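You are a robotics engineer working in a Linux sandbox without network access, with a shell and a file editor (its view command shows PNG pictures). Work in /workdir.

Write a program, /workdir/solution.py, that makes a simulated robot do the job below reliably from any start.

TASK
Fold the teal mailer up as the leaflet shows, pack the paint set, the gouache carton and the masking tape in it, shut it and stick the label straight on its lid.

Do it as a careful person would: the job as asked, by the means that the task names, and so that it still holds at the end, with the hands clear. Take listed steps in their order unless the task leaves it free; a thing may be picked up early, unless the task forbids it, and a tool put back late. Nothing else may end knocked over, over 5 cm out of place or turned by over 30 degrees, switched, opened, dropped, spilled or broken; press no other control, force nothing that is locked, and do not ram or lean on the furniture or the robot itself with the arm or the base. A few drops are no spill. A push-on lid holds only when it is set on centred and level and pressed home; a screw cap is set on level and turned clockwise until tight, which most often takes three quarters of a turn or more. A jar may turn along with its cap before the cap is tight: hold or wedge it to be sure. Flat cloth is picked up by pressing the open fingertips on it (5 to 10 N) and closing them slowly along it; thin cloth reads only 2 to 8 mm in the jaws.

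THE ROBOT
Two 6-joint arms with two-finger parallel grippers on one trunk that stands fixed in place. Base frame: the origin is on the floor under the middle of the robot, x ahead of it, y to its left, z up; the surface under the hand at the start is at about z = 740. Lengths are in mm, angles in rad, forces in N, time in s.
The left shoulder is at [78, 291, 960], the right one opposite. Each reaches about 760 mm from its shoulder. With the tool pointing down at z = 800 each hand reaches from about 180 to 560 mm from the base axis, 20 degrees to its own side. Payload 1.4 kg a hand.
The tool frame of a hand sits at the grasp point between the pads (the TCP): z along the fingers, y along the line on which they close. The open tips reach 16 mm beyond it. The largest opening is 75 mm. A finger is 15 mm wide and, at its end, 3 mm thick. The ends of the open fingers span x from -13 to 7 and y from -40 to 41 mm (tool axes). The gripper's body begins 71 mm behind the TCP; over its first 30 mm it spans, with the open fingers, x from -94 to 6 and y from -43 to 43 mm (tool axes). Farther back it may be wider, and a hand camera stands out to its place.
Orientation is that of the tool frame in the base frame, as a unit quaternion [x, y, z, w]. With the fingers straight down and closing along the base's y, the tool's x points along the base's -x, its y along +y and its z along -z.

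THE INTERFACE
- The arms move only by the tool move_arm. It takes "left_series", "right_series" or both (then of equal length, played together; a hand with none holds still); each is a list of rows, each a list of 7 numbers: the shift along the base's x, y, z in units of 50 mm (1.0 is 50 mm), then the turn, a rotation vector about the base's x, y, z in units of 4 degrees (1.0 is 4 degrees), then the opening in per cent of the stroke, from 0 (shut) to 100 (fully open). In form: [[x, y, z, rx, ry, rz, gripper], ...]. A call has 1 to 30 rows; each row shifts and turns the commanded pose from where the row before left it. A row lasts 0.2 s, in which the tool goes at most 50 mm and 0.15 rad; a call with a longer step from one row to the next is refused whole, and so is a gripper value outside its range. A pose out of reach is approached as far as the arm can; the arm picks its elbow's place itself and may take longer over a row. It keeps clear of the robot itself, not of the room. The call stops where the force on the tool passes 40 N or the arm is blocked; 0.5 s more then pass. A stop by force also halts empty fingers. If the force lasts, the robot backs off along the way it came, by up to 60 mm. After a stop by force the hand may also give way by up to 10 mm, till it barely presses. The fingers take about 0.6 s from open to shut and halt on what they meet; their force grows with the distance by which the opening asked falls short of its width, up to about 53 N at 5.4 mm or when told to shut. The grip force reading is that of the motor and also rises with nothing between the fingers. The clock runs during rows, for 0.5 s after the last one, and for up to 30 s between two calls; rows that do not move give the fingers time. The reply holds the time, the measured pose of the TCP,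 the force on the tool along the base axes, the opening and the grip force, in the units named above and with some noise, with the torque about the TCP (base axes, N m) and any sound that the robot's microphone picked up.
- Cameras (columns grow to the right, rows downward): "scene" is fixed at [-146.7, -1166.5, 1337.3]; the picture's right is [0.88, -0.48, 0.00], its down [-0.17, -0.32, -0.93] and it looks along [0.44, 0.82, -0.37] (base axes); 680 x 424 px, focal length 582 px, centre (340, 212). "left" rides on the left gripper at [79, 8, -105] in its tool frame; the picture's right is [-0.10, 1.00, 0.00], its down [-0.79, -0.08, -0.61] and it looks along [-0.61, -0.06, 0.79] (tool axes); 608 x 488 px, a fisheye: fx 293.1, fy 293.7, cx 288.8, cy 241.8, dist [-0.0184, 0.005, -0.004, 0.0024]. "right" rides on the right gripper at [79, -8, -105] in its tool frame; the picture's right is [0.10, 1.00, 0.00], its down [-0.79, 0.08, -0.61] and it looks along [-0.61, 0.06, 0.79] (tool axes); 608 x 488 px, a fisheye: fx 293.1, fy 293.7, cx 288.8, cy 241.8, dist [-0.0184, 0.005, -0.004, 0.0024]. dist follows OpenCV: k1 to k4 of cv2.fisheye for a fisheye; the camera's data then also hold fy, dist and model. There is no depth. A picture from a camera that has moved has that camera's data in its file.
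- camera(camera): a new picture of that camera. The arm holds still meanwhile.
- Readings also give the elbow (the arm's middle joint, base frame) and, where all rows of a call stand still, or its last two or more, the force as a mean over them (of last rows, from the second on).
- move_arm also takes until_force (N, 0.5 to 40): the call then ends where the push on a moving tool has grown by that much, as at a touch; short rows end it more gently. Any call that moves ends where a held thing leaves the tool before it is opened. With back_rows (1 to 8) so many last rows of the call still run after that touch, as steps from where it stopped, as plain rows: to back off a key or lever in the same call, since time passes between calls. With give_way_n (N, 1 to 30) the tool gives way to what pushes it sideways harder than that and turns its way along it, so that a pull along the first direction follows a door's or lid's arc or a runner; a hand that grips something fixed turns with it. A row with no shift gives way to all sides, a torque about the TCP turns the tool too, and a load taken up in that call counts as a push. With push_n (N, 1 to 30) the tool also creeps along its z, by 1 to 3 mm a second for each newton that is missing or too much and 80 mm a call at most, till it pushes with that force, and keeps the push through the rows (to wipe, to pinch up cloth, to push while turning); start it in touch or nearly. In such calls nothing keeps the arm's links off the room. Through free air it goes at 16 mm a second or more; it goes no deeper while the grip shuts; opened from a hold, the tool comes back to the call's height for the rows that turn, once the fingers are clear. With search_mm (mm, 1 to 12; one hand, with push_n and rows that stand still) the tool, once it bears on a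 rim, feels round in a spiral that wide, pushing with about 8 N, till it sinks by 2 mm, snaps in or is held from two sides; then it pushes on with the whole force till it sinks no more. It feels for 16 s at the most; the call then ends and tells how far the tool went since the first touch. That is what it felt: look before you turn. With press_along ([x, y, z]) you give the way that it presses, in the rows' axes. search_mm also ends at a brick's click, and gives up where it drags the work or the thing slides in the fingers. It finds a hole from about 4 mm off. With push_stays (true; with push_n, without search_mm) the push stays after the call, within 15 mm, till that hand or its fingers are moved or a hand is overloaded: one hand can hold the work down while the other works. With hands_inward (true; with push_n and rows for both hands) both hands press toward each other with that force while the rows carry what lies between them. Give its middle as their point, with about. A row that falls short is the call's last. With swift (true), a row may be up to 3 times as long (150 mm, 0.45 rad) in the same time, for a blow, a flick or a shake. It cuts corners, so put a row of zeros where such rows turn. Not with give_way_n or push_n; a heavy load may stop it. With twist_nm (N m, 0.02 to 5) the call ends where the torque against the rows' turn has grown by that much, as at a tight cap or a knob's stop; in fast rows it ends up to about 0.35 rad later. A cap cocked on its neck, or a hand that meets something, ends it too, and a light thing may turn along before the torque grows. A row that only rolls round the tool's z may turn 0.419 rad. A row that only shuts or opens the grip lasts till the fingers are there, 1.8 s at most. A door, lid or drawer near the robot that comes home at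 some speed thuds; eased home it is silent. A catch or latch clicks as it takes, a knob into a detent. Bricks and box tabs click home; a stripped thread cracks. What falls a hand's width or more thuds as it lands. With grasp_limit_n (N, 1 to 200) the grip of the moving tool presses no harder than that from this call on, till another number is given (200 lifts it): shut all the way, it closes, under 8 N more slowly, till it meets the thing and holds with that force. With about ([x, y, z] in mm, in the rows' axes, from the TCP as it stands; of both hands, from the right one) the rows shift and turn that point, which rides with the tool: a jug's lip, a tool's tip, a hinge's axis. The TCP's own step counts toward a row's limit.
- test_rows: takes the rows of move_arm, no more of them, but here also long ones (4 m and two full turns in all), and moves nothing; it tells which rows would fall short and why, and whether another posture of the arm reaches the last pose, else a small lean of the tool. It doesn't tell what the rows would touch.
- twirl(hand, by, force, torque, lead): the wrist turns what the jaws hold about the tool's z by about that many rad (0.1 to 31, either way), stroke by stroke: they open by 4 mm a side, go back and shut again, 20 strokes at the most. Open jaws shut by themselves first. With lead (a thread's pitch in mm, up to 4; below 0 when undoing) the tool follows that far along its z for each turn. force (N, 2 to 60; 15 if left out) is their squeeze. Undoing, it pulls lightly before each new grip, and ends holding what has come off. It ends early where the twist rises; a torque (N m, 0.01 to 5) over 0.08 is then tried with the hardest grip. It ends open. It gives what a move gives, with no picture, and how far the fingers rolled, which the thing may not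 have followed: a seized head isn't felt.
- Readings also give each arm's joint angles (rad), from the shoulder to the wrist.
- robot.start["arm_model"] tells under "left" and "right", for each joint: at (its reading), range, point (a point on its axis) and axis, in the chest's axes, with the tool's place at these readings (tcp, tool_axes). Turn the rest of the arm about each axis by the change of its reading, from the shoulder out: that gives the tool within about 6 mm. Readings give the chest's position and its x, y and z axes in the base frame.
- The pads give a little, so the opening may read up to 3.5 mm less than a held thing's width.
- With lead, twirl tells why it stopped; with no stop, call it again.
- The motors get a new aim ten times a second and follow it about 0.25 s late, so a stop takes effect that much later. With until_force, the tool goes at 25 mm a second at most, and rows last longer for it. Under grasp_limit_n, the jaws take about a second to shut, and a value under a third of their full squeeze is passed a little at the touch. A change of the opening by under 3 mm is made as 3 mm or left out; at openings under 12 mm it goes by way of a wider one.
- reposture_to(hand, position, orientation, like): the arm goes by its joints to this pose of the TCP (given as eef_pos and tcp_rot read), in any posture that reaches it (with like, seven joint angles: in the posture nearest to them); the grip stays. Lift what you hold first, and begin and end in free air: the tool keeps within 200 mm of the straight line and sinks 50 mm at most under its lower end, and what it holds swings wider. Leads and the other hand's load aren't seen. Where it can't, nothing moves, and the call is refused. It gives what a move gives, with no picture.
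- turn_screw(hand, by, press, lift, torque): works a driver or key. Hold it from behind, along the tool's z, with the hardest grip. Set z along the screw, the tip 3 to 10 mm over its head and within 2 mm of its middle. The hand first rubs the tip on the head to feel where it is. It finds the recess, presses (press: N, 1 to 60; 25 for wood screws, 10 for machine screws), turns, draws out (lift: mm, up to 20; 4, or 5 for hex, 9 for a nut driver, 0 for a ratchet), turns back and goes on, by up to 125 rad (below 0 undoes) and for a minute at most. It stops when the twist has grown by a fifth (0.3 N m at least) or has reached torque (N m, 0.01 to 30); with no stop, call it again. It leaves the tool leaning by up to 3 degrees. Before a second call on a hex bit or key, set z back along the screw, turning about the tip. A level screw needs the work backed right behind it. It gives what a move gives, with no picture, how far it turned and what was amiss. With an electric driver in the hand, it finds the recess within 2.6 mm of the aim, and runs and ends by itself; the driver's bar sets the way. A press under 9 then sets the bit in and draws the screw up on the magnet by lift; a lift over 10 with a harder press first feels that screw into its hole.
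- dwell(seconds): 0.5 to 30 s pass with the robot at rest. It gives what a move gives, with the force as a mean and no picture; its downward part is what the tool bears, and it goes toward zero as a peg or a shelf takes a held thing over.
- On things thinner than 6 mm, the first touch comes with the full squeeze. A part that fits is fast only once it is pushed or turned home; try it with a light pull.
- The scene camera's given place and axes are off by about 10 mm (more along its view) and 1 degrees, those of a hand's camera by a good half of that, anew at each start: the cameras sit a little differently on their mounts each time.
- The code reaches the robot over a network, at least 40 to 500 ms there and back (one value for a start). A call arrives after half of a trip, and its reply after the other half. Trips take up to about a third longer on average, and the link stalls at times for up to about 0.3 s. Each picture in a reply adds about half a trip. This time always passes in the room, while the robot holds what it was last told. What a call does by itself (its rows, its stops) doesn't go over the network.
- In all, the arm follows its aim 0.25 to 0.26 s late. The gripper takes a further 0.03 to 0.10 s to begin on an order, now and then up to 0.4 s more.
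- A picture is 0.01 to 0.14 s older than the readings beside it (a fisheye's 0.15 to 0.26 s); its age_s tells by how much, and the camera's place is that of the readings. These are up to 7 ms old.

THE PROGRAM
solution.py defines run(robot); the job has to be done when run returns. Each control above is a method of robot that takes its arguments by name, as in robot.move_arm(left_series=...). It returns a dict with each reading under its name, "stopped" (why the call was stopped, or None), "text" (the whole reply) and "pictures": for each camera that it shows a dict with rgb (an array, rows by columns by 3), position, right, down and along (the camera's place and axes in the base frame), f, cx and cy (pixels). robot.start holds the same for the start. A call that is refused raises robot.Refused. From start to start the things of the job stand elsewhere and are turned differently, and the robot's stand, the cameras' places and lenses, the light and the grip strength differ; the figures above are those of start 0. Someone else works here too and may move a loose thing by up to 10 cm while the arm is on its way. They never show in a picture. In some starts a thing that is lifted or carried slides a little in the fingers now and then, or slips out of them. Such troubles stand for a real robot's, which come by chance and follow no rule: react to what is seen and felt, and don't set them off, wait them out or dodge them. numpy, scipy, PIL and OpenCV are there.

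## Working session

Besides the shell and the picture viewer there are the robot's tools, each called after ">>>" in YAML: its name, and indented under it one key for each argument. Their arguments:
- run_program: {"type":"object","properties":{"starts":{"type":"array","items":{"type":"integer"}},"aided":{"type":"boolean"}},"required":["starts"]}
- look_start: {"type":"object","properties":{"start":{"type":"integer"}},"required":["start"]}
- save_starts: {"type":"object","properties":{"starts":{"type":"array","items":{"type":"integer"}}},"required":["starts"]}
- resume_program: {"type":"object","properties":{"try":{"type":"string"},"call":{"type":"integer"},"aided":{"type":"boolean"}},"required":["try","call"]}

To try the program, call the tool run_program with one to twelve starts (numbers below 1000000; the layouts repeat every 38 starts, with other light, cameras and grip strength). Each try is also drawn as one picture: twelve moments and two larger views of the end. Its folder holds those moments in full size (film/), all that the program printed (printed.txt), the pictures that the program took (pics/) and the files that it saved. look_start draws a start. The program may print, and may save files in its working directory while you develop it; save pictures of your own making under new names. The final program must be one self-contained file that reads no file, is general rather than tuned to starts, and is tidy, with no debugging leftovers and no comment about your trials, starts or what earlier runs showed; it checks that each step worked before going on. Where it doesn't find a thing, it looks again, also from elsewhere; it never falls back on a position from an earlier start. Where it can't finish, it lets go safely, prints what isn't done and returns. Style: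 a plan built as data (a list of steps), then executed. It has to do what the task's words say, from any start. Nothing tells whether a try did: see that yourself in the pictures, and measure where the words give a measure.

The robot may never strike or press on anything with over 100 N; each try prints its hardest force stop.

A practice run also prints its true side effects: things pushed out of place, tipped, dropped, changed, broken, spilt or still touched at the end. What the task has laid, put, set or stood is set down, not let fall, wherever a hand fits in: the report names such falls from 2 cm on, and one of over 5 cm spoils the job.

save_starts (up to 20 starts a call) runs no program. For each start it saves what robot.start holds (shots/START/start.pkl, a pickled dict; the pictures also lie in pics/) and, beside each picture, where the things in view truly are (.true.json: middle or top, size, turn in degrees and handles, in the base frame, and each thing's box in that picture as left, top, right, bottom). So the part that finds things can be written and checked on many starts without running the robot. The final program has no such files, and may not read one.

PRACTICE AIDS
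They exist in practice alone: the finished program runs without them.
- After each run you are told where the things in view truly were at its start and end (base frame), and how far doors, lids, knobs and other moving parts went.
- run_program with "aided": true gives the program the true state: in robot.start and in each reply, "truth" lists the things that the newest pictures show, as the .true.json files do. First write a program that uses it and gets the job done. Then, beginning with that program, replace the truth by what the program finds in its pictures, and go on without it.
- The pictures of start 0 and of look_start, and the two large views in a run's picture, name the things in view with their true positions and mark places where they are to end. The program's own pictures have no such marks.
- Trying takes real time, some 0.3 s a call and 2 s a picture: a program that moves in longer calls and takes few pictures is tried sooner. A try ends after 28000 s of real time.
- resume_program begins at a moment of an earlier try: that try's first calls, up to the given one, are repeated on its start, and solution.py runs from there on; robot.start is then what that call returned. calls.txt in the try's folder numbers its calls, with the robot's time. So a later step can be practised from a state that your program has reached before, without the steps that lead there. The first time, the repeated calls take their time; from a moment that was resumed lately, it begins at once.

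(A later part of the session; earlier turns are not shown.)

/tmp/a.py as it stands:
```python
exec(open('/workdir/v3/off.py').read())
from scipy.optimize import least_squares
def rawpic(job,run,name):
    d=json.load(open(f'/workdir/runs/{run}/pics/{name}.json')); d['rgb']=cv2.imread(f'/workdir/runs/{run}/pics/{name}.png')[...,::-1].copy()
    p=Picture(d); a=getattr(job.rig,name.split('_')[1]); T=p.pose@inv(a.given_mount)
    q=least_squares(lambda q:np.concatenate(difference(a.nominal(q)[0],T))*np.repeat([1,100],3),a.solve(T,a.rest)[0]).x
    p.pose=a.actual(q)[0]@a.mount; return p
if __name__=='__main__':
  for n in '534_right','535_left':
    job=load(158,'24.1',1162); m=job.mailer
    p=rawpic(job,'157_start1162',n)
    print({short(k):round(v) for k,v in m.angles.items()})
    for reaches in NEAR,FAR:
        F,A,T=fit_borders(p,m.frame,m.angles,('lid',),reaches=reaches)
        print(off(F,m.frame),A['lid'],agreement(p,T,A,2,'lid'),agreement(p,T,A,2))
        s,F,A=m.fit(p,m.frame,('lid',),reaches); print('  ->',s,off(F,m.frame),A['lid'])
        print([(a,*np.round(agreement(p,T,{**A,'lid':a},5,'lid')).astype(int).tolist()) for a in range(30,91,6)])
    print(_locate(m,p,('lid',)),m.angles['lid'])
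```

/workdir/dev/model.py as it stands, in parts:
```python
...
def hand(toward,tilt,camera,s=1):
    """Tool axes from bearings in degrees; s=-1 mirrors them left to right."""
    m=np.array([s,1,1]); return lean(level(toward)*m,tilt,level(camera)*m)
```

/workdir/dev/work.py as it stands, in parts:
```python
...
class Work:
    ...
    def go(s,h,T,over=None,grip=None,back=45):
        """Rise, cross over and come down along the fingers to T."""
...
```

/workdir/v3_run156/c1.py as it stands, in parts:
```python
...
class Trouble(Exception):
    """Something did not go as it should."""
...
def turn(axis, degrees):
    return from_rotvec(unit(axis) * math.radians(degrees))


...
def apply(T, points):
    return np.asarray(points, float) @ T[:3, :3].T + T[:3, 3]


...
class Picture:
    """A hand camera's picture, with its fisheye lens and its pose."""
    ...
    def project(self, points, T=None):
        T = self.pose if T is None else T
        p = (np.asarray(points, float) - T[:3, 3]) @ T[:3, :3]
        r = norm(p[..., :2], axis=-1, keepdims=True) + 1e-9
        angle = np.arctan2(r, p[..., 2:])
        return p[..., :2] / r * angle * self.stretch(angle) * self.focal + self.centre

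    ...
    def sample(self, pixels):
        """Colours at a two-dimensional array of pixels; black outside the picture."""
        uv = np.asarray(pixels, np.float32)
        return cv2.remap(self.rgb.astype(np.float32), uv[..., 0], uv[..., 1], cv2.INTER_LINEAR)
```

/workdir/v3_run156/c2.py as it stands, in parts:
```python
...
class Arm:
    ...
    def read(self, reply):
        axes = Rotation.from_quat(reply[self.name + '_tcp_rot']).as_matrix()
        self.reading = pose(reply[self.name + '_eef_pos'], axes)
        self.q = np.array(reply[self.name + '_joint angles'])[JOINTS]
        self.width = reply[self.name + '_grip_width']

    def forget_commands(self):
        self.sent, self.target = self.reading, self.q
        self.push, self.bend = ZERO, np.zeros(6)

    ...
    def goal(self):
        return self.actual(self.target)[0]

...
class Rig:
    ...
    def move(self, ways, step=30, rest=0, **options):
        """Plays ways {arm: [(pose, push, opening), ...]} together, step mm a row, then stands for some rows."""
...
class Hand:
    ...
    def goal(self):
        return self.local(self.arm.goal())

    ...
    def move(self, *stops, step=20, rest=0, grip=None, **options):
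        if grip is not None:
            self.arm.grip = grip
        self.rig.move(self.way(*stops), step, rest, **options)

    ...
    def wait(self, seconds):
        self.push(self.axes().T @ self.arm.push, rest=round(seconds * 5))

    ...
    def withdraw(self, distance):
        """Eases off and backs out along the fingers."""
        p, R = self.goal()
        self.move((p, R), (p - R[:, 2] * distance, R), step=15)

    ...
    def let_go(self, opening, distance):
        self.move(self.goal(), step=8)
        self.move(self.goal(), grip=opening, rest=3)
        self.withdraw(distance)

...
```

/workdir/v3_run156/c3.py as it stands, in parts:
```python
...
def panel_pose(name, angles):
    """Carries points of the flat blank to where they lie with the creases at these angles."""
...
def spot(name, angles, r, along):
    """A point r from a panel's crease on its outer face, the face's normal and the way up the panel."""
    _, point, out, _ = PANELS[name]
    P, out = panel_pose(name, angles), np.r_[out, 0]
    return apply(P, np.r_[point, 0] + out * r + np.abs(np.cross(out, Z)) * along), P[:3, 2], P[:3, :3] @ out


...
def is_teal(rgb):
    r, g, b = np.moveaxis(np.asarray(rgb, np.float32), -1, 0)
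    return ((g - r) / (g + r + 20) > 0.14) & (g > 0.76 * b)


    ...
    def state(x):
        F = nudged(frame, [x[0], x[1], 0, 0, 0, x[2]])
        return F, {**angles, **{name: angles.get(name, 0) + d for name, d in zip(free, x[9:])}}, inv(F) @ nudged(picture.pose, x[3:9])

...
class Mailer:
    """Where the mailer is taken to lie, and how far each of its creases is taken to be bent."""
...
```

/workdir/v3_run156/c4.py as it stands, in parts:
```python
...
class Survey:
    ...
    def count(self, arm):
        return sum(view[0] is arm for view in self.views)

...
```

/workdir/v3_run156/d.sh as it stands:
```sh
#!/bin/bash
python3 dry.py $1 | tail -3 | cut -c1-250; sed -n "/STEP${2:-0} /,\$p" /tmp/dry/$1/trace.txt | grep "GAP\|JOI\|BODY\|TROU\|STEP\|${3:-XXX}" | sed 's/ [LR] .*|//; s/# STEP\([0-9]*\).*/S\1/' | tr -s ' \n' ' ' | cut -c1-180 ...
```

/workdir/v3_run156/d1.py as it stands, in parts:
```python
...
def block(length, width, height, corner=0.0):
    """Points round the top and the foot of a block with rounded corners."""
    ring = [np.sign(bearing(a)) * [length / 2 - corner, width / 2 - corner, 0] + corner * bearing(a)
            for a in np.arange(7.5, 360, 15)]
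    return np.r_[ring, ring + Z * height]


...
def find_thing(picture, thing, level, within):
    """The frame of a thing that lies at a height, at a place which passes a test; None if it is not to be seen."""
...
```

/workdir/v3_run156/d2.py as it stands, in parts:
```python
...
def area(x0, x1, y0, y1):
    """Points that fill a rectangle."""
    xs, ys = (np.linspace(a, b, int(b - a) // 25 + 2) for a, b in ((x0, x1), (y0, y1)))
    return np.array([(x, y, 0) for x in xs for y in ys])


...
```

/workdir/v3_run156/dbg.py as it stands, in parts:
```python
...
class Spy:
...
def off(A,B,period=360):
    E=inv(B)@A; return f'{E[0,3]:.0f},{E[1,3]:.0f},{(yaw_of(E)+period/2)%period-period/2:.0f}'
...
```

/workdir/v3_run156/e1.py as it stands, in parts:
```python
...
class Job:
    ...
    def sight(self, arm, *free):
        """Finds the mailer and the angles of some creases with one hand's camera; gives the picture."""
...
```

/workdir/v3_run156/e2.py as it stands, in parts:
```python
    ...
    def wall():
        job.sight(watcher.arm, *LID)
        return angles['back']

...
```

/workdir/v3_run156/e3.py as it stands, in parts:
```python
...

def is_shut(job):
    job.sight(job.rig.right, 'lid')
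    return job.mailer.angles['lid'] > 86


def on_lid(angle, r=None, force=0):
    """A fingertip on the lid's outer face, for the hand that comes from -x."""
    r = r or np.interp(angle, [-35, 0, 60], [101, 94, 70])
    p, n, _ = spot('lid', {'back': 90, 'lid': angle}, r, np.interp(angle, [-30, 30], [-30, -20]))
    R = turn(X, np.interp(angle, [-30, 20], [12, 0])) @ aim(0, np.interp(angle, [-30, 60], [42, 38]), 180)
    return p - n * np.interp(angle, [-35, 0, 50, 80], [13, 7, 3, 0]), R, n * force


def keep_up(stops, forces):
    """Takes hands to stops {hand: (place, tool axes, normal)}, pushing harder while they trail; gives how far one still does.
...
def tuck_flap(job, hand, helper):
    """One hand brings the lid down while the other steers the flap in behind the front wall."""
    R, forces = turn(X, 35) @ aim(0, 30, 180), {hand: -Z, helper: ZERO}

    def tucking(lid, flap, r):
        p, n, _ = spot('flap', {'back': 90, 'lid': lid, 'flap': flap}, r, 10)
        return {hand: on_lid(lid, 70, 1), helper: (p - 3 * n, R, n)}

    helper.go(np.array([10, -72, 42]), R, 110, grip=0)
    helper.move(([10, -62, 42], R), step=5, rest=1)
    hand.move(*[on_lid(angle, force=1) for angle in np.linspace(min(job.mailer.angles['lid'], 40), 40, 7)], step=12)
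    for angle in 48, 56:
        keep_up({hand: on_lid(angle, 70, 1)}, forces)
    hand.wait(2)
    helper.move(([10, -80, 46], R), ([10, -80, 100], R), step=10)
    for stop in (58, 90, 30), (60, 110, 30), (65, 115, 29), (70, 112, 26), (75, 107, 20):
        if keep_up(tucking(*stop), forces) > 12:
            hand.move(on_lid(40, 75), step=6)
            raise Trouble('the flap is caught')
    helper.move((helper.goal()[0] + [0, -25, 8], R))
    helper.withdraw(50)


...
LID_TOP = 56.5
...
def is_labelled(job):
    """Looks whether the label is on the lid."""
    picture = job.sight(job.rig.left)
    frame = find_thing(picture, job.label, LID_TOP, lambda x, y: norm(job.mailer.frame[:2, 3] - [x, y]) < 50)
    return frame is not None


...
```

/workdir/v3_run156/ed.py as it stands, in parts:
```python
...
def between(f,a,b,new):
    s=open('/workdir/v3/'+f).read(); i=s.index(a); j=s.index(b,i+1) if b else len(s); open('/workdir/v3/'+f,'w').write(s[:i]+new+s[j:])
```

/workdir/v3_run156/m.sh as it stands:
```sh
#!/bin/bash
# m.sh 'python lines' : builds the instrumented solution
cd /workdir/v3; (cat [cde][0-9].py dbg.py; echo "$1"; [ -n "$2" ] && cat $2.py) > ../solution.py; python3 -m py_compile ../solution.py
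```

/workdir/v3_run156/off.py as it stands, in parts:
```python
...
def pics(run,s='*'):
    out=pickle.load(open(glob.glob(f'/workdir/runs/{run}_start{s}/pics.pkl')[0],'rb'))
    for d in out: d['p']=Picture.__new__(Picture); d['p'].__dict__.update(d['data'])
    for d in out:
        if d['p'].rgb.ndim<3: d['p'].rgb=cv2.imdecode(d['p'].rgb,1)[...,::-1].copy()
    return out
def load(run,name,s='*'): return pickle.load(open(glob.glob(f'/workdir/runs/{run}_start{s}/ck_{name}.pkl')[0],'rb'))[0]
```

```bash
cat > /tmp/b.py <<'E'
exec(open('/workdir/v3/off.py').read())
import collections
out=[]
for f in sorted(glob.glob('/workdir/runs/*/pics.pkl')):
    run,s=f.split('/')[-2].split('_start')
    try: P=pickle.load(open(f,'rb'))
    except Exception as e: continue
    for d in P:
        if 'angles' in d and 'tools' in d and d['A'].get('lid',0)>30 and d['F'] and d['tools'][d['arm']][0][2,3]>935 and 'fisheye' in d['data']:
            T=d['tools'][d['arm']][0]
            if abs(abs(T[1,3]-d['F']['centre'][1])-190)<40: d['run']=run; d['s']=s; out.append(d)
print(len(out),sorted(collections.Counter((round(d['A']['lid']),d['arm'][0]) for d in out).items()))
pickle.dump(out,open('/tmp/lidpics.pkl','wb'))
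print([(d['run'],d['s'],d['call'],d['arm'][0],round(d['A']['lid']),round(d['A'].get('flap',0))) for d in out if d['A']['lid']<90])
E
python /tmp/b.py
```

```text
305 [((46, 'r'), 1), ((49, 'r'), 2), ((72, 'l'), 2), ((72, 'r'), 1), ((78, 'l'), 2), ((78, 'r'), 1), ((90, 'l'), 40), ((90, 'r'), 21), ((91, 'l'), 139), ((91, 'r'), 96)]
[('149', '3', 622, 'r', 46, 58), ('149', '5', 502, 'r', 78, 99), ('149', '5', 503, 'l', 78, 99), ('149', '5', 511, 'l', 78, 99), ('151', '17', 511, 'r', 90, 90), ('151', '17', 512, 'l', 90, 90), ('151', '17', 520, 'l', 90, 90), ('151', '18', 495, 'r', 90, 90), ('151', '18', 496, 'l', 90, 90), ('151', '18', 504, 'l', 90, 90), ('151', '86', 508, 'r', 49, 89), ('151', '86', 542, 'r', 49, 88), ('155', '21', 510, 'r', 90, 90), ('155', '21', 511, 'l', 90, 90), ('155', '21', 519, 'l', 90, 90), ('155', '33', 486, 'r', 72, 101), ('155', '33', 487, 'l', 72, 101), ('155', '33', 495, 'l', 72, 101), ('155', '8', 520, 'r', 90, 90), ('155', '8', 521, 'l', 90, 90), ('155', '8', 529, 'l', 90, 90), ('158', '1164', 559, 'r', 90, 90), ('158', '1164', 560, 'l', 90, 90), ('158', '1164', 568, 'l', 90, 90)]
```

```bash
cat > /tmp/c.py <<'E'
exec(open('/tmp/a.py').read().split("if __name__")[0])
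import collections
D=pickle.load(open('/tmp/lidpics.pkl','rb'))
for d in D:
    d['p']=Picture.__new__(Picture); d['p'].__dict__.update(d['data'])
    if d['p'].rgb.ndim<3: d['p'].rgb=cv2.imdecode(d['p'].rgb,1)[...,::-1].copy()
job=load(158,'24.1',1162)
for n in '534_right','535_left','571_left','596_left':
    D.append(dict(p=rawpic(job,'157_start1162',n),frame=job.mailer.frame,angles=dict(job.mailer.angles),A={'lid':53,'flap':71},run='157',s='1162',call=n,arm=n[4:]))
def stray(p,F,A):
    T=inv(F)@p.pose; pts=p.project(apply(F,block(190,118,0)+Z*57),None); base=p.project(apply(F,block(190,118,0)))
    m=np.zeros(p.rgb.shape[:2],np.uint8); cv2.fillConvexPoly(m,cv2.convexHull(np.int32(np.round(np.r_[pts,base]))),1)
    near=cv2.dilate(m,np.ones((61,61))); m2=cv2.dilate(m,np.ones((3,3)))
    return (is_teal(p.rgb)&(near>0)&(m2==0)).sum()/m.sum()
if __name__=='__main__':
  R=[]
  for d in D:
    m=Mailer(); m.frame=d['frame']; m.angles=dict(d['angles']); m.angles['lid']=min(m.angles['lid'],70)
    ok=_locate(m,d['p'],('lid',)); st_=stray(d['p'],m.frame,m.angles)
    R.append((d['A']['lid'],m.angles['lid'],st_))
    if d['A']['lid']<88 or m.angles['lid']<85 or not ok or st_>.01: print(d['run'],d['s'],d['call'],d['arm'],round(d['A']['lid']),ok,round(m.angles['lid']),round(st_,3))
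  R=np.array(R); print(np.percentile(R[R[:,0]>88,1],[0,5,25,50,75,100]),np.percentile(R[R[:,0]>88,2]*100,[0,50,95,100]))
E
grep -n -A8 "^def block" /workdir/v3/*.py; time python /tmp/c.py
```

```text
/workdir/v3/d1.py:5:def block(length, width, height, corner=0.0):
/workdir/v3/d1.py-6-    """Points round the top and the foot of a block with rounded corners."""
/workdir/v3/d1.py-7-    ring = [np.sign(bearing(a)) * [length / 2 - corner, width / 2 - corner, 0] + corner * bearing(a)
/workdir/v3/d1.py-8-            for a in np.arange(7.5, 360, 15)]
/workdir/v3/d1.py-9-    return np.r_[ring, ring + Z * height]
/workdir/v3/d1.py-10-
/workdir/v3/d1.py-11-
/workdir/v3/d1.py-12-class Thing:
/workdir/v3/d1.py-13-    """A small rigid thing: its shape, its colour and where it is taken to be."""
143 11 496 right 90 True 84 0.0
143 11 497 left 90 True 83 0.01
143 11 505 left 90 True 83 0.009
143 11 545 left 91 True 84 0.0
143 11 557 right 91 True 81 0.011
143 11 569 left 91 True 84 0.0
144 11 494 right 91 True 83 0.0
144 11 495 left 91 True 84 0.0
144 11 528 left 91 True 84 0.0
144 11 561 left 91 True 84 0.0
145 0 531 right 90 True 83 0.0
145 0 532 left 90 True 84 0.0
145 0 540 left 90 True 84 0.0
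145 0 563 left 91 True 84 0.0
145 0 565 right 91 True 83 0.0
145 13 537 right 91 True 84 0.0
145 13 538 left 91 True 85 0.0
145 13 546 left 91 True 85 0.0
145 13 576 right 91 True 83 0.0
149 1 533 right 90 True 83 0.001
149 1 534 left 90 True 84 0.0
149 1 542 left 90 True 84 0.0
149 1 571 left 91 True 84 0.0
149 1 573 right 91 True 84 0.0
149 22 563 right 91 True 83 0.0
149 22 564 left 91 True 84 0.0
149 22 572 left 91 True 84 0.0
149 22 598 left 91 True 84 0.0
149 22 600 right 91 True 83 0.0
149 25 590 right 90 True 84 0.0
149 25 591 left 90 True 84 0.0
149 25 599 left 90 True 84 0.0
149 25 626 left 91 True 84 0.0
149 25 628 right 91 True 84 0.0
149 26 506 right 91 True 83 0.0
149 26 507 left 91 True 84 0.0
149 26 524 left 91 True 84 0.0
149 26 537 left 91 True 84 0.0
149 26 559 left 91 True 84 0.0
149 26 571 right 91 True 82 0.0
149 26 583 left 91 True 84 0.0
149 3 622 right 46 True 46 0.177
149 33 564 right 91 True 84 0.0
149 33 565 left 91 True 84 0.0
149 33 573 left 91 True 84 0.0
149 33 601 left 91 True 84 0.0
149 33 603 right 91 True 84 0.0
149 4 569 right 91 True 83 0.0
149 4 570 left 91 True 83 0.0
149 4 578 left 91 True 83 0.0
149 4 606 left 91 True 83 0.0
149 4 608 right 91 True 83 0.0
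149 5 502 right 78 True 79 0.001
149 5 503 left 78 True 79 0.006
149 5 511 left 78 True 79 0.006
149 5 539 left 91 True 83 0.0
149 5 541 right 91 True 83 0.0
149 6 615 right 91 True 83 0.0
149 6 616 left 91 True 83 0.0
149 6 649 left 91 True 83 0.0
149 6 659 left 91 True 83 0.0
149 6 685 left 91 True 83 0.0
149 6 687 right 91 True 82 0.0
149 7 481 right 90 True 83 0.0
149 7 482 left 90 True 84 0.0
149 7 490 left 90 True 84 0.0
149 7 518 left 91 True 84 0.0
149 7 520 right 91 True 83 0.0
150 15 495 right 90 True 83 0.0
150 15 496 left 90 True 83 0.0
150 15 504 left 90 True 83 0.0
150 15 528 left 91 True 84 0.0
150 15 530 right 91 True 83 0.0
150 16 494 right 91 True 83 0.0
150 16 495 left 91 True 84 0.0
150 16 503 left 91 True 84 0.0
150 16 529 left 91 True 84 0.0
150 16 531 right 91 True 83 0.0
150 2 497 right 91 True 83 0.0
150 2 498 left 91 True 84 0.0
150 2 506 left 91 True 84 0.0
150 2 533 left 91 True 84 0.0
150 2 535 right 91 True 84 0.0
150 27 492 right 91 True 84 0.0
150 27 493 left 91 True 83 0.0
150 27 501 left 91 True 85 0.0
150 27 527 left 91 True 85 0.0
150 27 529 right 91 True 83 0.0
150 34 470 right 90 True 83 0.0
150 34 471 left 90 True 84 0.0
150 34 479 left 90 True 84 0.0
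150 34 506 left 91 True 84 0.0
150 34 508 right 91 True 83 0.0
150 35 506 right 91 True 83 0.0
150 35 507 left 91 True 85 0.0
150 35 515 left 91 True 85 0.0
150 35 543 left 91 True 85 0.0
150 35 545 right 91 True 83 0.0
150 41 536 right 91 True 83 0.0
150 41 537 left 91 True 84 0.0
150 41 545 left 91 True 84 0.0
150 41 569 left 91 True 84 0.0
150 41 571 right 91 True 83 0.0
150 48 540 right 91 True 84 0.0
150 48 541 left 91 True 83 0.0
150 48 549 left 91 True 85 0.0
150 48 562 left 91 True 84 0.0
150 48 586 left 91 True 84 0.0
150 48 610 left 91 True 85 0.0
150 64 504 right 90 True 83 0.0
150 64 505 left 90 True 84 0.0
150 64 513 left 90 True 84 0.0
150 64 541 left 91 True 84 0.0
150 64 543 right 91 True 83 0.0
151 14 503 right 91 True 84 0.0
151 14 504 left 91 True 85 0.0
151 14 512 left 91 True 85 0.0
151 14 539 left 91 True 84 0.0
151 14 541 right 91 True 84 0.0
151 17 511 right 90 True 84 0.0
151 17 512 left 90 True 84 0.0
151 17 520 left 90 True 84 0.0
151 17 544 left 91 True 84 0.0
151 17 546 right 91 True 84 0.0
151 18 495 right 90 True 84 0.0
151 18 496 left 90 True 84 0.0
151 18 504 left 90 True 84 0.0
151 18 528 left 91 True 84 0.0
151 18 530 right 91 True 83 0.0
151 19 509 right 91 True 83 0.0
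151 19 510 left 91 True 84 0.0
151 19 518 left 91 True 84 0.0
151 19 546 left 91 True 84 0.0
151 19 548 right 91 True 83 0.0
151 23 480 right 91 True 83 0.0
151 23 489 right 91 True 83 0.0
151 23 490 left 91 True 84 0.0
151 23 498 left 91 True 84 0.0
151 23 524 left 91 True 84 0.0
151 23 526 right 91 True 83 0.0
151 24 520 right 91 True 84 0.0
151 24 521 left 91 True 85 0.0
151 24 529 left 91 True 85 0.0
151 24 553 left 91 True 85 0.0
151 24 555 right 91 True 84 0.0
151 28 498 right 91 True 83 0.0
151 28 499 left 91 True 84 0.0
151 28 507 left 91 True 84 0.0
151 28 535 left 91 True 84 0.0
151 28 537 right 91 True 83 0.0
151 29 554 right 90 True 84 0.0
151 29 555 left 90 True 84 0.0
151 29 563 left 90 True 84 0.0
151 29 587 left 91 True 84 0.0
151 29 589 right 91 True 84 0.0
151 47 474 right 91 True 83 0.0
151 47 475 left 91 True 84 0.0
151 47 483 left 91 True 83 0.0
151 47 511 left 91 True 83 0.0
151 47 513 right 91 True 82 0.0
151 86 508 right 49 True 51 0.099
151 86 542 right 49 True 51 0.093
151 86 576 right 91 True 84 0.0
151 86 577 left 91 True 83 0.0
151 86 585 left 91 True 84 0.0
151 86 612 left 91 True 84 0.0
151 86 614 right 91 True 83 0.0
152 12 525 right 91 True 83 0.0
155 11 504 right 91 True 82 0.0
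155 11 505 left 91 True 84 0.0
155 11 513 left 91 True 84 0.0
155 11 540 left 91 True 83 0.0
155 11 542 right 91 True 83 0.0
155 21 510 right 90 True 83 0.0
155 21 511 left 90 True 82 0.0
155 21 519 left 90 True 84 0.0
155 21 548 left 91 True 84 0.0
155 21 550 right 91 True 83 0.0
155 30 542 right 90 True 83 0.0
155 30 543 left 90 True 84 0.0
155 30 551 left 90 True 84 0.0
155 30 578 left 91 True 84 0.0
155 30 580 right 91 True 83 0.0
155 31 465 right 90 True 84 0.0
155 31 466 left 90 True 85 0.0
155 31 474 left 90 True 85 0.0
155 31 500 left 91 True 85 0.0
155 31 502 right 91 True 84 0.0
155 32 489 right 90 True 83 0.0
155 32 490 left 90 True 84 0.0
155 32 498 left 90 True 84 0.0
155 32 524 left 91 True 84 0.0
155 32 526 right 91 True 83 0.0
155 33 486 right 72 True 73 0.011
155 33 487 left 72 True 73 0.018
155 33 495 left 72 True 73 0.016
155 33 525 left 91 True 84 0.0
155 33 527 right 91 True 84 0.0
155 36 499 right 91 True 84 0.0
155 36 500 left 91 True 84 0.0
155 36 508 left 91 True 84 0.0
155 36 536 left 91 True 84 0.0
155 36 538 right 91 True 84 0.0
155 37 501 right 91 True 83 0.0
155 37 502 left 91 True 84 0.0
155 37 510 left 91 True 84 0.0
155 37 536 left 91 True 85 0.0
155 37 538 right 91 True 83 0.0
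155 50 511 right 91 True 82 0.0
155 50 512 left 91 True 83 0.0
155 50 520 left 91 True 84 0.0
155 50 546 left 91 True 85 0.0
155 50 548 right 91 True 83 0.0
155 58 511 right 91 True 84 0.0
155 58 512 left 91 True 84 0.0
155 58 520 left 91 True 84 0.0
155 58 544 left 91 True 84 0.0
155 58 546 right 91 True 84 0.0
155 8 520 right 90 True 84 0.0
155 8 521 left 90 True 85 0.0
155 8 529 left 90 True 84 0.0
155 8 553 left 91 True 85 0.0
155 8 555 right 91 True 83 0.0
155 86 487 right 91 True 83 0.0
155 86 488 left 91 True 83 0.0
155 86 496 left 91 True 85 0.0
155 86 520 left 91 True 84 0.0
155 86 522 right 91 True 83 0.0
156 380 559 right 90 True 83 0.0
156 380 560 left 90 True 84 0.0
156 380 568 left 90 True 84 0.0
156 380 596 left 91 True 84 0.0
156 380 598 right 91 True 83 0.0
156 381 500 right 91 True 83 0.0
156 381 501 left 91 True 84 0.0
156 381 509 left 91 True 84 0.0
156 381 537 left 91 True 83 0.0
156 381 539 right 91 True 83 0.0
156 382 498 right 90 True 84 0.0
156 382 507 right 91 True 83 0.0
156 382 508 left 91 True 84 0.0
156 382 516 left 91 True 84 0.0
156 382 540 left 91 True 84 0.0
156 382 542 right 91 True 83 0.0
156 383 544 right 91 True 83 0.0
156 383 545 left 91 True 84 0.0
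156 383 553 left 91 True 84 0.0
156 383 577 left 91 True 83 0.0
156 383 579 right 91 True 83 0.0
156 384 549 right 91 True 83 0.0
156 384 550 left 91 True 84 0.0
156 384 558 left 91 True 84 0.0
156 384 588 left 91 True 84 0.0
156 384 590 right 91 True 83 0.0
156 385 487 right 91 True 83 0.0
156 385 488 left 91 True 84 0.0
156 385 496 left 91 True 84 0.0
156 385 525 left 91 True 84 0.0
156 385 527 right 91 True 83 0.0
156 386 536 right 91 True 83 0.0
156 386 537 left 91 True 84 0.0
156 386 545 left 91 True 84 0.0
156 386 573 left 91 True 84 0.0
156 386 575 right 91 True 83 0.0
156 387 486 right 91 True 83 0.0
156 387 521 left 91 True 85 0.0
156 387 523 right 91 True 83 0.0
156 389 543 right 90 True 83 0.0
156 389 544 left 90 True 84 0.0
156 389 552 left 90 True 84 0.0
156 389 581 left 91 True 84 0.0
156 389 583 right 91 True 83 0.0
156 393 484 right 91 True 83 0.0
156 393 485 left 91 True 84 0.0
156 393 493 left 91 True 84 0.0
156 393 521 left 91 True 84 0.0
156 393 523 right 91 True 83 0.0
156 395 504 right 91 True 83 0.0
156 395 505 left 91 True 84 0.0
156 395 513 left 91 True 84 0.0
156 395 539 left 91 True 84 0.0
156 395 541 right 91 True 83 0.0
156 396 521 right 91 True 83 0.0
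156 396 522 left 91 True 85 0.0
156 396 530 left 91 True 84 0.0
156 396 559 left 91 True 84 0.0
156 396 561 right 91 True 83 0.0
158 1162 521 right 91 True 84 0.0
158 1162 522 left 91 True 85 0.0
158 1162 530 left 91 True 85 0.0
158 1162 558 left 91 True 84 0.0
158 1162 560 right 91 True 84 0.0
158 1163 484 right 90 True 83 0.0
158 1163 485 left 90 True 84 0.0
158 1163 493 left 90 True 84 0.0
158 1163 519 left 91 True 84 0.0
158 1163 521 right 91 True 83 0.0
158 1164 559 right 90 True 84 0.0
158 1164 560 left 90 True 84 0.0
158 1164 568 left 90 True 84 0.0
158 1164 595 left 91 True 82 0.0
158 1164 597 right 91 True 83 0.0
157 1162 534_right right 53 True 54 0.087
157 1162 535_left left 53 True 54 0.091
157 1162 571_left left 53 True 54 0.094
157 1162 596_left left 53 True 54 0.093
[80.7 82.7 83.2 83.8 84.2 91. ] [0.  0.  0.  1.1]
real	1m21.125s
user	1m20.127s
sys	0m1.272s
```

```bash
cd /workdir/runs; for r in 155_start33:478:524 156_start382:490:498 151_start23:473:480; do IFS=: read d a b <<<"$r"; echo == $d; awk -v a=$a -v b=$b '$1+0>=a && $1+0<=b' $d/trace.txt | sed -E 's/ e[-0-9,]+//g; s/ [-0-9,]+,z[0-9]+,t[0-9]+//; s/ @=.*//; s/ w[0-9]+//g' | grep -E "li=| f" | tr '\n' ';'; echo; done; grep -A3 "^497\|^479" 156_start382/trace.txt 151_start23/trace.txt | grep SEE
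```

```text
== 155_start33
479 R 22,-12,63 f-0,-0,-3 | li=91 Wr=89 fl=90 fr=89;480 R 21,-11,64 f0,-0,-7 | ;481 R 22,-11,65 f0,-0,-12 | ;482 R 20,-3,111 | li=72 Wr=88 fl=101;504 R 26,-25,76 !li,Wr | li=82 Wr=89 fl=96;508 R 26,-24,77 !li | fl=97;510 L -20,23,70 f0,0,-6 | li=85 fl=94;511 L 3,25,69 f0,0,-6 | ;512 R 26,-28,73 | li=87 fl=93;515 R 299,-187,203 | fl=92;516 L 4,-15,65 f0,0,-8 | li=91 fl=90;517 L 26,23,66 f0,0,-6 | fl=89;518 L 27,-17,65 f0,0,-6 | ;519 L 2,2,65 f0,0,-6 | ;520 L -24,23,66 f0,0,-6 | ;521 L -24,-18,65 f0,0,-6 | ;522 L 2,-28,66 f0,0,-12 | ;
== 156_start382
490 L -16,-102,110 | li=82 Wr=89 fl=97;491 R 24,-17,64 f0,-0,-3 | fr=89 li=91 fl=90;492 R 25,-15,66 f0,-0,-7 | ;493 R 24,-14,68 f0,-0,-12 | fl=89;494 R 19,-1,112 | li=90;
== 151_start23
473 R 25,-23,65 f-0,-0,-3 | li=91 fl=89;474 R 24,-23,65 f-0,-0,-7 | ;475 R 23,-22,66 f-0,-0,-12 | ;
156_start382/trace.txt-   # SEE -2,1,-0 li=83/90
151_start23/trace.txt-   # SEE -1,2,-0 li=83/91
151_start23/trace.txt-   # SEE 3,1,0
```

```bash
cd /workdir/v3; cat ed.py; grep -n -A4 "^def area" *.py; cat > /tmp/e.py <<'E'
s=open('e3.py').read()
def sub(a,b):
    global s
    assert s.count(a)==1,a
    s=s.replace(a,b)
sub('''def is_shut(job):
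    job.sight(job.rig.right, 'lid')
    return job.mailer.angles['lid'] > 86
''','''def sight_lid(job, arm):
    """Finds the lid's angle. In its last ten degrees it stays inside the tray's outline, so the fit begins with it ajar."""
    angles = job.mailer.angles
    angles['lid'] = min(angles['lid'], 70)
    picture = job.sight(arm, 'lid')
    if angles['lid'] > 80:
        angles['lid'] = 91
    return picture


def is_shut(job):
    sight_lid(job, job.rig.right)
    return job.mailer.angles['lid'] > 90
''')
sub('''    picture = job.sight(job.rig.left)
    frame = find_thing(picture, job.label, LID_TOP, lambda x, y: norm(job.mailer.frame[:2, 3] - [x, y]) < 50)
    return frame is not None
''','''    picture, mailer = sight_lid(job, job.rig.left), job.mailer
    middle = apply(mailer.frame @ panel_pose('lid', mailer.angles), area(-30, 30, 143, 190))
    return is_teal(picture.sample(picture.project(middle)[None])).mean() < 0.3
''')
sub('Looks whether the label is on the lid.','Looks whether the label covers the middle of the lid.')
sub('''    helper.move(([10, -80, 46], R), ([10, -80, 100], R), step=10)
    for stop in (58, 90, 30), (60, 110, 30), (65, 115, 29), (70, 112, 26), (75, 107, 20):''','''    helper.move(([10, -84, 46], R), ([10, -84, 112], R), step=10)
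    for stop in (55, 90, 30), (56, 113, 30), (63, 117, 29), (70, 113, 26), (75, 107, 20):''')
sub('for angle in 48, 56:','for angle in 48, 55:')
open('e3.py','w').write(s)
E
python /tmp/e.py; cat > x3.py <<'E'
def begin(robot):
    global SPY,JOB
    SPY=Spy(robot)
    JOB,SPY.calls,SPY.A,SPY.F,SPY.things=pickle.load(open('/workdir/runs/158_start1162/ck_24.1.pkl','rb')); JOB.rig.robot=SPY; SPY.state(); SPY.moved=SPY.calls=476
    for a in JOB.rig.arms: a.read(robot.start); a.forget_commands(); a.adrift=True
    JOB.let_go()
    return 24
E
./d.sh 22 24 2>&1 | tail -25 | cut -c1-200; ./m.sh 'GIVE_UP=3' x3
```

```text
def sub(f,a,b,n=1):
    s=open('/workdir/v3/'+f).read(); assert s.count(a)>=1 and (n==0 or s.count(a)==n),(f,a,s.count(a)); open('/workdir/v3/'+f,'w').write(s.replace(a,b))
def between(f,a,b,new):
    s=open('/workdir/v3/'+f).read(); i=s.index(a); j=s.index(b,i+1) if b else len(s); open('/workdir/v3/'+f,'w').write(s[:i]+new+s[j:])
d2.py:61:def area(x0, x1, y0, y1):
d2.py-62-    """Points that fill a rectangle."""
d2.py-63-    xs, ys = (np.linspace(a, b, int(b - a) // 25 + 2) for a, b in ((x0, x1), (y0, y1)))
d2.py-64-    return np.array([(x, y, 0) for x in xs for y in ys])
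d2.py-65-
Traceback (most recent call last):
  File "/workdir/v3/dry.py", line 6, in <module>
    Rot=ns['Rotation']; st=pickle.load(open(f'/workdir/shots/{S}/start.pkl','rb')); st.pop('truth',None)
        ~~^^^^^^^^^^^^
KeyError: 'Rotation'
```

>>> resume_program:
  try: "159_start1162"
  call: 476
  aided: true

```text
start 1162: the program ran to its end; ended at 1203 s after 114 calls; force stops 0; side effects: none; picture: runs/163_start1162/film.png
truly, at the start (base frame, mm): teal mailer middle [516.0, -16.0, 741.0], turned 158.0 degrees; paint set middle [307.0, 214.0, 750.0], turned -177.0 degrees; teal mailer inside top [515.0, -20.0, 743.0], turned 158.0 degrees; gouache carton middle [508.0, 197.0, 751.0], turned 101.0 degrees; masking tape middle [439.0, 384.0, 749.0], turned -137.0 degrees; label middle [424.0, -365.0, 815.0], turned -128.0 degrees; teal mailer right back ear middle [379.0, -51.0, 741.0], turned to 0.0 degrees (shut 90.0, open 0.0); teal mailer right lid wing middle [360.0, -134.0, 741.0], turned to 0.0 degrees (shut 90.0, open 0.0); teal mailer right wall top middle [375.0, 40.0, 741.0], turned to 0.0 degrees (shut 90.0, open 0.0); teal mailer right inner wall middle [347.0, 51.0, 741.0], turned to 0.0 degrees (shut 90.0, open 0.0); teal mailer right outer wall middle [404.0, 29.0, 741.0], turned to -0.0 degrees (shut 90.0, open 0.0); teal mailer back wall middle [485.0, -94.0, 741.0], turned to -0.0 degrees (shut 90.0, open 0.0); teal mailer lid middle [455.0, -171.0, 741.0], turned to -0.0 degrees (shut 90.0, open 0.0); teal mailer right front ear middle [440.0, 103.0, 741.0], turned to -0.0 degrees (shut 90.0, open 0.0); teal mailer tuck flap middle [426.0, -244.0, 741.0], turned to -0.0 degrees (shut 90.0, open 0.0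); teal mailer front wall middle [547.0, 62.0, 741.0], turned to 0.0 degrees (shut 90.0, open 0.0)
truly, at the end (base frame, mm): teal mailer middle [437.0, -48.0, 741.0], turned -85.0 degrees; paint set middle [418.0, -14.0, 753.0], turned 97.0 degrees; teal mailer inside top [441.0, -47.0, 743.0], turned -85.0 degrees; gouache carton middle [473.0, -40.0, 754.0], turned 96.0 degrees; masking tape middle [427.0, -88.0, 752.0], turned 139.0 degrees; label middle [424.0, -365.0, 815.0], turned -128.0 degrees; teal mailer right lid wing middle [442.0, -130.0, 812.0], turned to 87.8 degrees (shut 90.0, open 0.0); teal mailer left lid wing middle [429.0, 35.0, 812.0], turned to 87.8 degrees (shut 90.0, open 0.0); teal mailer right wall top middle [444.0, -138.0, 797.0], turned to 82.7 degrees (shut 90.0, open 0.0); teal mailer left wall top middle [430.0, 42.0, 797.0], turned to 82.8 degrees (shut 90.0, open 0.0); teal mailer tuck flap middle [383.0, -52.0, 846.0], turned to 69.8 degrees (shut 90.0, open 0.0); teal mailer right outer wall middle [445.0, -141.0, 769.0], turned to 89.5 degrees (shut 90.0, open 0.0); teal mailer right inner wall middle [444.0, -134.0, 770.0], turned to 96.5 degrees (shut 90.0, open 0.0); teal mailer left front ear middle [399.0, 40.0, 767.0], turned to 89.5 degrees (shut 90.0, open 0.0); teal mailer left outer wall middle [430.0, 45.0, 769.0], turned to 89.5 degrees (shut 90.0, open 0.0); teal mailer left inner wall middle [430.0, 38.0, 770.0], turned to 96.4 degrees (shut 90.0, open 0.0)
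truly, parts that move: teal mailer right back ear turns from 90 (shut) to 0 (open) degrees: 0 at the start, 0 to 0 on the way, 0 at the end; teal mailer right lid wing turns from 90 (shut) to 0 (open) degrees: 0 at the start, 0 to 88.7 on the way, 87.8 at the end; teal mailer right wall top turns from 90 (shut) to 0 (open) degrees: 0 at the start, 0 to 82.7 on the way, 82.7 at the end; teal mailer right inner wall turns from 90 (shut) to 0 (open) degrees: 0 at the start, 0 to 96.6 on the way, 96.5 at the end; teal mailer right outer wall turns from 90 (shut) to 0 (open) degrees: -0 at the start, -0 to 89.6 on the way, 89.5 at the end; teal mailer back wall turns from 90 (shut) to 0 (open) degrees: -0 at the start, -0 to 91.4 on the way, 91.2 at the end; teal mailer lid turns from 90 (shut) to 0 (open) degrees: -0 at the start, -0 to 86.4 on the way, 53.5 at the end; teal mailer right front ear turns from 90 (shut) to 0 (open) degrees: -0 at the start, -0 to -0 on the way, -0 at the end
24@486x3 FAILED shut the lid
END 590 t1203 BEr=90 Wr=88 Tr=83 Ir=97 Or=90 ba=91 li=54 FEr=90 fl=70 fr=91 BEl=90 Wl=88 FEl=90 Ol=90 Tl=83 Il=96 @=(437,-48,741,-85,0) paint=-36,-16,2,z13,t0 gouac=-5,37,1,z14,t0 maski=39,-13,44,z12,t0 label=315,-41,-43,z75,t0
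```

```bash
cd /workdir/runs; sed -E 's/ w0//g; s/,741,/,/; s/ [-0-9,]+,z75,t0//' 163_start1162/trace.txt | cut -c1-140 | head -52; cd ../v3; cat d.sh; head -8 dry.py
```

```text
477 L -13,-101,105 e-2,0,-1 | Tr=83 Ir=97 li=86 fl=49 fr=91 Il=96 @=(413,5,-84,0)
478 L -13,-101,105 e-2,0,-1 | 
479 L -39,-130,147 e-1,-0,1 | 
480 L -346,-84,205 e-5,3,0 | fl=48
482 R 24,-15,66 e0,-0,0 | fl=47
483 R 25,-15,65 e0,-1,-0 | 
484 R 73,-48,65 e16,-33,-44 | li=85 fl=63 @=(389,-44,-85,0)
485 R 343,-235,148 e30,-57,-57 | Wr=88 li=53 fl=71 Wl=88 @=(386,-49,-85,0)
   # STEP24 shut the lid BEr=90 Wr=88 Tr=83 Ir=97 Or=90 ba=91 li=53 FEr=90 fl=71 fr=91 BEl=90 Wl=88 FEl=90 Ol=90 Tl=83 Il=96 @=(386,-49,-85,
487 R 181,-48,200 e1,3,-1 | 
   # SEE -4,1,-0 fl=89/71 t1.0
   # ACT 24 shut_lid
489 L -189,-23,204 e-1,4,2 | 
490 R 63,20,169 e-0,-1,1 | 
491 R 20,19,116 e-0,-1,2 | 
492 L -7,-87,62 e-2,-1,-1 | 
493 L 10,-71,43 e0,1,1 | 
494 L 13,-62,44 e3,0,2 | fl=74
495 R 21,-0,115 e1,-11,-5 f-0,-1,-1 | 
496 R 22,5,104 e2,-3,-3 f0,0,-1 | 
497 R 20,8,102 e0,6,2 f-0,0,-0 | 
498 R 20,7,102 e0,5,1 f-0,-0,-1 | 
499 R 20,7,101 e0,5,1 f-0,-0,-1 | 
500 R 20,7,101 e-0,5,1 f-0,-0,-1 | 
501 R 20,7,101 e-0,5,1 f-0,-0,-1 | 
502 L 11,-83,114 e1,1,2 | li=55
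503 L 10,-56,98 e-0,-2,0 R 21,-1,98 e1,-2,-3 f-0,-0,-2 | li=60 fl=88 @=(387,-49,-85,0)
504 L 13,-48,90 e3,-4,0 f0,1,-1 R 21,-2,97 e1,-3,-2 f-0,-0,-1 | li=65 fl=94 @=(394,-49,-85,0)
505 L 11,-44,90 e1,0,1 f0,1,-1 R 20,-2,97 e0,-2,-2 f-0,-0,-1 | @=(397,-49,-85,0)
506 L 9,-46,75 e-1,-0,-3 f0,1,-1 !fl R 20,-1,94 e0,3,2 f-0,-0,-1 | li=68 fl=93 @=(401,-48,-85,0)
507 L 9,-46,76 e-1,-0,-1 f-0,1,-0 R 20,-3,92 e-0,2,1 f-0,-0,-1 | li=70 fl=91
508 L 9,-48,70 e-1,1,2 f-0,1,0 R 20,-5,85 e-0,3,2 f-0,-0,-1 | li=75 fl=86
509 L 9,-49,68 e-1,0,-0 f0,1,-1 R 20,-6,82 e0,2,-1 f-0,-0,-2 | li=76 fl=85
510 L 9,-50,66 e-1,2,1 f1,1,-1 R 20,-8,78 e-0,3,1 f-0,-0,-2 | Wr=89 li=79 fl=81 Wl=89
511 L 9,-53,65 e-1,0,0 f1,1,-1 R 21,-8,77 e1,3,0 f-0,-1,-2 | li=80 fl=79
512 L 10,-78,75 e0,-0,2 | 
513 L -14,-103,110 e1,-0,2 | 
514 R 19,-8,71 e-1,16,13 f0,-0,-3 | li=86 fl=56
515 R 20,-7,72 e-0,17,14 f-0,-0,-7 | fl=54
516 R 20,-6,72 e-0,17,14 f-0,-0,-12 | fl=47
517 R 21,-1,114 e1,1,3 | Wr=88 li=55 fl=70 Wl=88
518 R 58,-3,159 e0,-1,1 | li=54
519 L -189,-26,202 e-1,1,1 | 
520 R 181,-45,201 e-1,-1,0 | 
   # SEE -5,4,-1 fl=89/70
   # ACT 24 shut_lid
522 R 63,20,167 e-1,0,-1 | 
523 R 21,20,115 e1,-0,1 | 
524 L -7,-88,64 e-2,-1,1 | 
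525 L 9,-73,43 e-1,-1,1 | 
526 L 11,-63,45 e1,-1,3 | li=52 fl=74 @=(402,-49,-85,0)
527 R 22,2,116 e2,-8,-4 f-0,-1,-1 | 
#!/bin/bash
python3 dry.py $1 | tail -3 | cut -c1-250; sed -n "/STEP${2:-0} /,\$p" /tmp/dry/$1/trace.txt | grep "GAP\|JOI\|BODY\|TROU\|STEP\|${3:-XXX}" | sed 's/ [LR] .*|//; s/# STEP\([0-9]*\).*/S\1/' | tr -s ' \n' ' ' | cut -c1-1800; echo
"""Kinematic dry run of ../solution.py on a layout"""
import sys,os,pickle,json,glob,numpy as np
S=int(sys.argv[1]); src=open('/workdir/solution.py').read(); ns={'__name__':'solx','S':S}
os.makedirs(f'/tmp/dry/{S}',exist_ok=True); os.chdir(f'/tmp/dry/{S}')
exec(compile(src,'/workdir/solution.py','exec'),ns); ns['DRY']=True
Rot=ns['Rotation']; st=pickle.load(open(f'/workdir/shots/{S}/start.pkl','rb')); st.pop('truth',None)
ns['TRUE']={t['name']:t for c in ('scene','left','right') for t in json.load(open(f'/workdir/shots/{S}/pics/000_{c}.true.json'))['things']}
def callers():
```

```bash
cd /workdir/v3; cat ../runs/163_start1162/cks.txt | cut -c1-20; cat > /tmp/e.py <<'E'
from ed import *
between('e3.py','def tuck_flap','def shut_lid','''def tuck_flap(job, hand, helper):
    """One hand brings the lid down while the other steers the flap in behind the front wall."""
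    R, forces, lid = turn(X, 35) @ aim(0, 30, 180), {hand: -Z, helper: ZERO}, job.mailer.angles['lid']

    def tucking(lid, flap, r):
        p, n, _ = spot('flap', {'back': 90, 'lid': lid, 'flap': flap}, r, 10)
        return {hand: on_lid(lid, np.interp(lid, [48, 55], [30, 70]), 1), helper: (p - 3 * n, R, n)}

    if lid < 40:
        helper.go(np.array([10, -72, 42]), R, 110, grip=0)
        helper.move(([10, -62, 42], R), step=5, rest=1)
        hand.move(*[on_lid(angle, force=1) for angle in np.linspace(lid, 40, 7)], step=12)
        for angle in 48, 56:
            keep_up({hand: on_lid(angle, 70, 1)}, forces)
        hand.wait(2)
        helper.move(([10, -80, 46], R), ([10, -80, 104], R), step=10)
        stops = [(55, 90, 30), (56, 113, 30)]
    else:
        hand.move(on_lid(40, 30), step=12)
        helper.go(np.array([10, -88, 118]), R, 110, grip=0)
        stops = [(44, 80, 36), (44, 100, 36), (46, 122, 36), (55, 122, 32)]
    for stop in stops + [(63, 117, 29), (70, 113, 26), (75, 107, 20)]:
        if keep_up(tucking(*stop), forces) > 12:
            hand.move(on_lid(40, 75), step=6)
            raise Trouble('the flap is caught')
    helper.move((helper.goal()[0] + [0, -25, 8], R))
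    helper.withdraw(50)


''')
E
PYTHONPATH=. python /tmp/e.py; ./m.sh 'GIVE_UP=1;STOP=25'
```

```text
24.0 486 -0.16_-0.06
24.1 519 0.30_0.07_0
24.2 554 0.28_0.14_0
24.3 588 0.27_0.21_0
```

>>> resume_program:
  try: "163_start1162"
  call: 486
  aided: true

```text
start 1162: the program ran to its end; ended at 1056 s after 29 calls; force stops 0; side effects: none; picture: runs/164_start1162/film.png
truly, at the start (base frame, mm): teal mailer middle [516.0, -16.0, 741.0], turned 158.0 degrees; paint set middle [307.0, 214.0, 750.0], turned -177.0 degrees; teal mailer inside top [515.0, -20.0, 743.0], turned 158.0 degrees; gouache carton middle [508.0, 197.0, 751.0], turned 101.0 degrees; masking tape middle [439.0, 384.0, 749.0], turned -137.0 degrees; label middle [424.0, -365.0, 815.0], turned -128.0 degrees; teal mailer right back ear middle [379.0, -51.0, 741.0], turned to 0.0 degrees (shut 90.0, open 0.0); teal mailer right lid wing middle [360.0, -134.0, 741.0], turned to 0.0 degrees (shut 90.0, open 0.0); teal mailer right wall top middle [375.0, 40.0, 741.0], turned to 0.0 degrees (shut 90.0, open 0.0); teal mailer right inner wall middle [347.0, 51.0, 741.0], turned to 0.0 degrees (shut 90.0, open 0.0); teal mailer right outer wall middle [404.0, 29.0, 741.0], turned to -0.0 degrees (shut 90.0, open 0.0); teal mailer back wall middle [485.0, -94.0, 741.0], turned to -0.0 degrees (shut 90.0, open 0.0); teal mailer lid middle [455.0, -171.0, 741.0], turned to -0.0 degrees (shut 90.0, open 0.0); teal mailer right front ear middle [440.0, 103.0, 741.0], turned to -0.0 degrees (shut 90.0, open 0.0); teal mailer tuck flap middle [426.0, -244.0, 741.0], turned to -0.0 degrees (shut 90.0, open 0.0); teal mailer front wall middle [547.0, 62.0, 741.0], turned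 to 0.0 degrees (shut 90.0, open 0.0)
truly, at the end (base frame, mm): teal mailer middle [405.0, -47.0, 741.0], turned -86.0 degrees; paint set middle [391.0, -14.0, 753.0], turned 95.0 degrees; gouache carton middle [444.0, -40.0, 754.0], turned 95.0 degrees; masking tape middle [397.0, -86.0, 752.0], turned 139.0 degrees; label middle [424.0, -365.0, 815.0], turned -128.0 degrees; teal mailer right lid wing middle [409.0, -129.0, 812.0], turned to 87.8 degrees (shut 90.0, open 0.0); teal mailer left lid wing middle [397.0, 36.0, 812.0], turned to 87.8 degrees (shut 90.0, open 0.0); teal mailer right wall top middle [412.0, -137.0, 797.0], turned to 82.6 degrees (shut 90.0, open 0.0); teal mailer left wall top middle [399.0, 43.0, 797.0], turned to 82.8 degrees (shut 90.0, open 0.0); teal mailer tuck flap middle [351.0, -51.0, 846.0], turned to 68.6 degrees (shut 90.0, open 0.0); teal mailer right outer wall middle [412.0, -140.0, 769.0], turned to 89.5 degrees (shut 90.0, open 0.0); teal mailer left front ear middle [368.0, 41.0, 767.0], turned to 89.5 degrees (shut 90.0, open 0.0); teal mailer right inner wall middle [412.0, -133.0, 770.0], turned to 96.6 degrees (shut 90.0, open 0.0); teal mailer left outer wall middle [399.0, 47.0, 769.0], turned to 89.5 degrees (shut 90.0, open 0.0); teal mailer left inner wall middle [399.0, 39.0, 770.0], turned to 96.4 degrees (shut 90.0, open 0.0); teal mailer lid middle [416.0, -46.0, 828.0], turned to 53.6 degrees (shut 90.0, open 0.0)
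truly, parts that move: teal mailer right back ear turns from 90 (shut) to 0 (open) degrees: 0 at the start, 0 to 0 on the way, 0 at the end; teal mailer right lid wing turns from 90 (shut) to 0 (open) degrees: 0 at the start, 0 to 88.7 on the way, 87.8 at the end; teal mailer right wall top turns from 90 (shut) to 0 (open) degrees: 0 at the start, 0 to 82.6 on the way, 82.6 at the end; teal mailer right inner wall turns from 90 (shut) to 0 (open) degrees: 0 at the start, 0 to 96.6 on the way, 96.6 at the end; teal mailer right outer wall turns from 90 (shut) to 0 (open) degrees: -0 at the start, -0 to 89.6 on the way, 89.5 at the end; teal mailer back wall turns from 90 (shut) to 0 (open) degrees: -0 at the start, -0 to 91.4 on the way, 91.3 at the end; teal mailer lid turns from 90 (shut) to 0 (open) degrees: -0 at the start, -0 to 86.5 on the way, 53.6 at the end; teal mailer right front ear turns from 90 (shut) to 0 (open) degrees: -0 at the start, -0 to -0 on the way, -0 at the end
resume 163_start1162 24.0 0.0
24@486 FAILED shut the lid
END 515 t1055 BEr=90 Wr=88 Tr=83 Ir=97 Or=90 ba=91 li=54 FEr=90 fl=69 fr=91 BEl=90 Wl=88 FEl=90 Ol=90 Tl=83 Il=96 @=(405,-47,741,-86,0) paint=-34,-12,1,z13,t0 gouac=-4,39,1,z14,t0 maski=38,-11,45,z12,t0 label=319,-3,-42,z75,t0
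```

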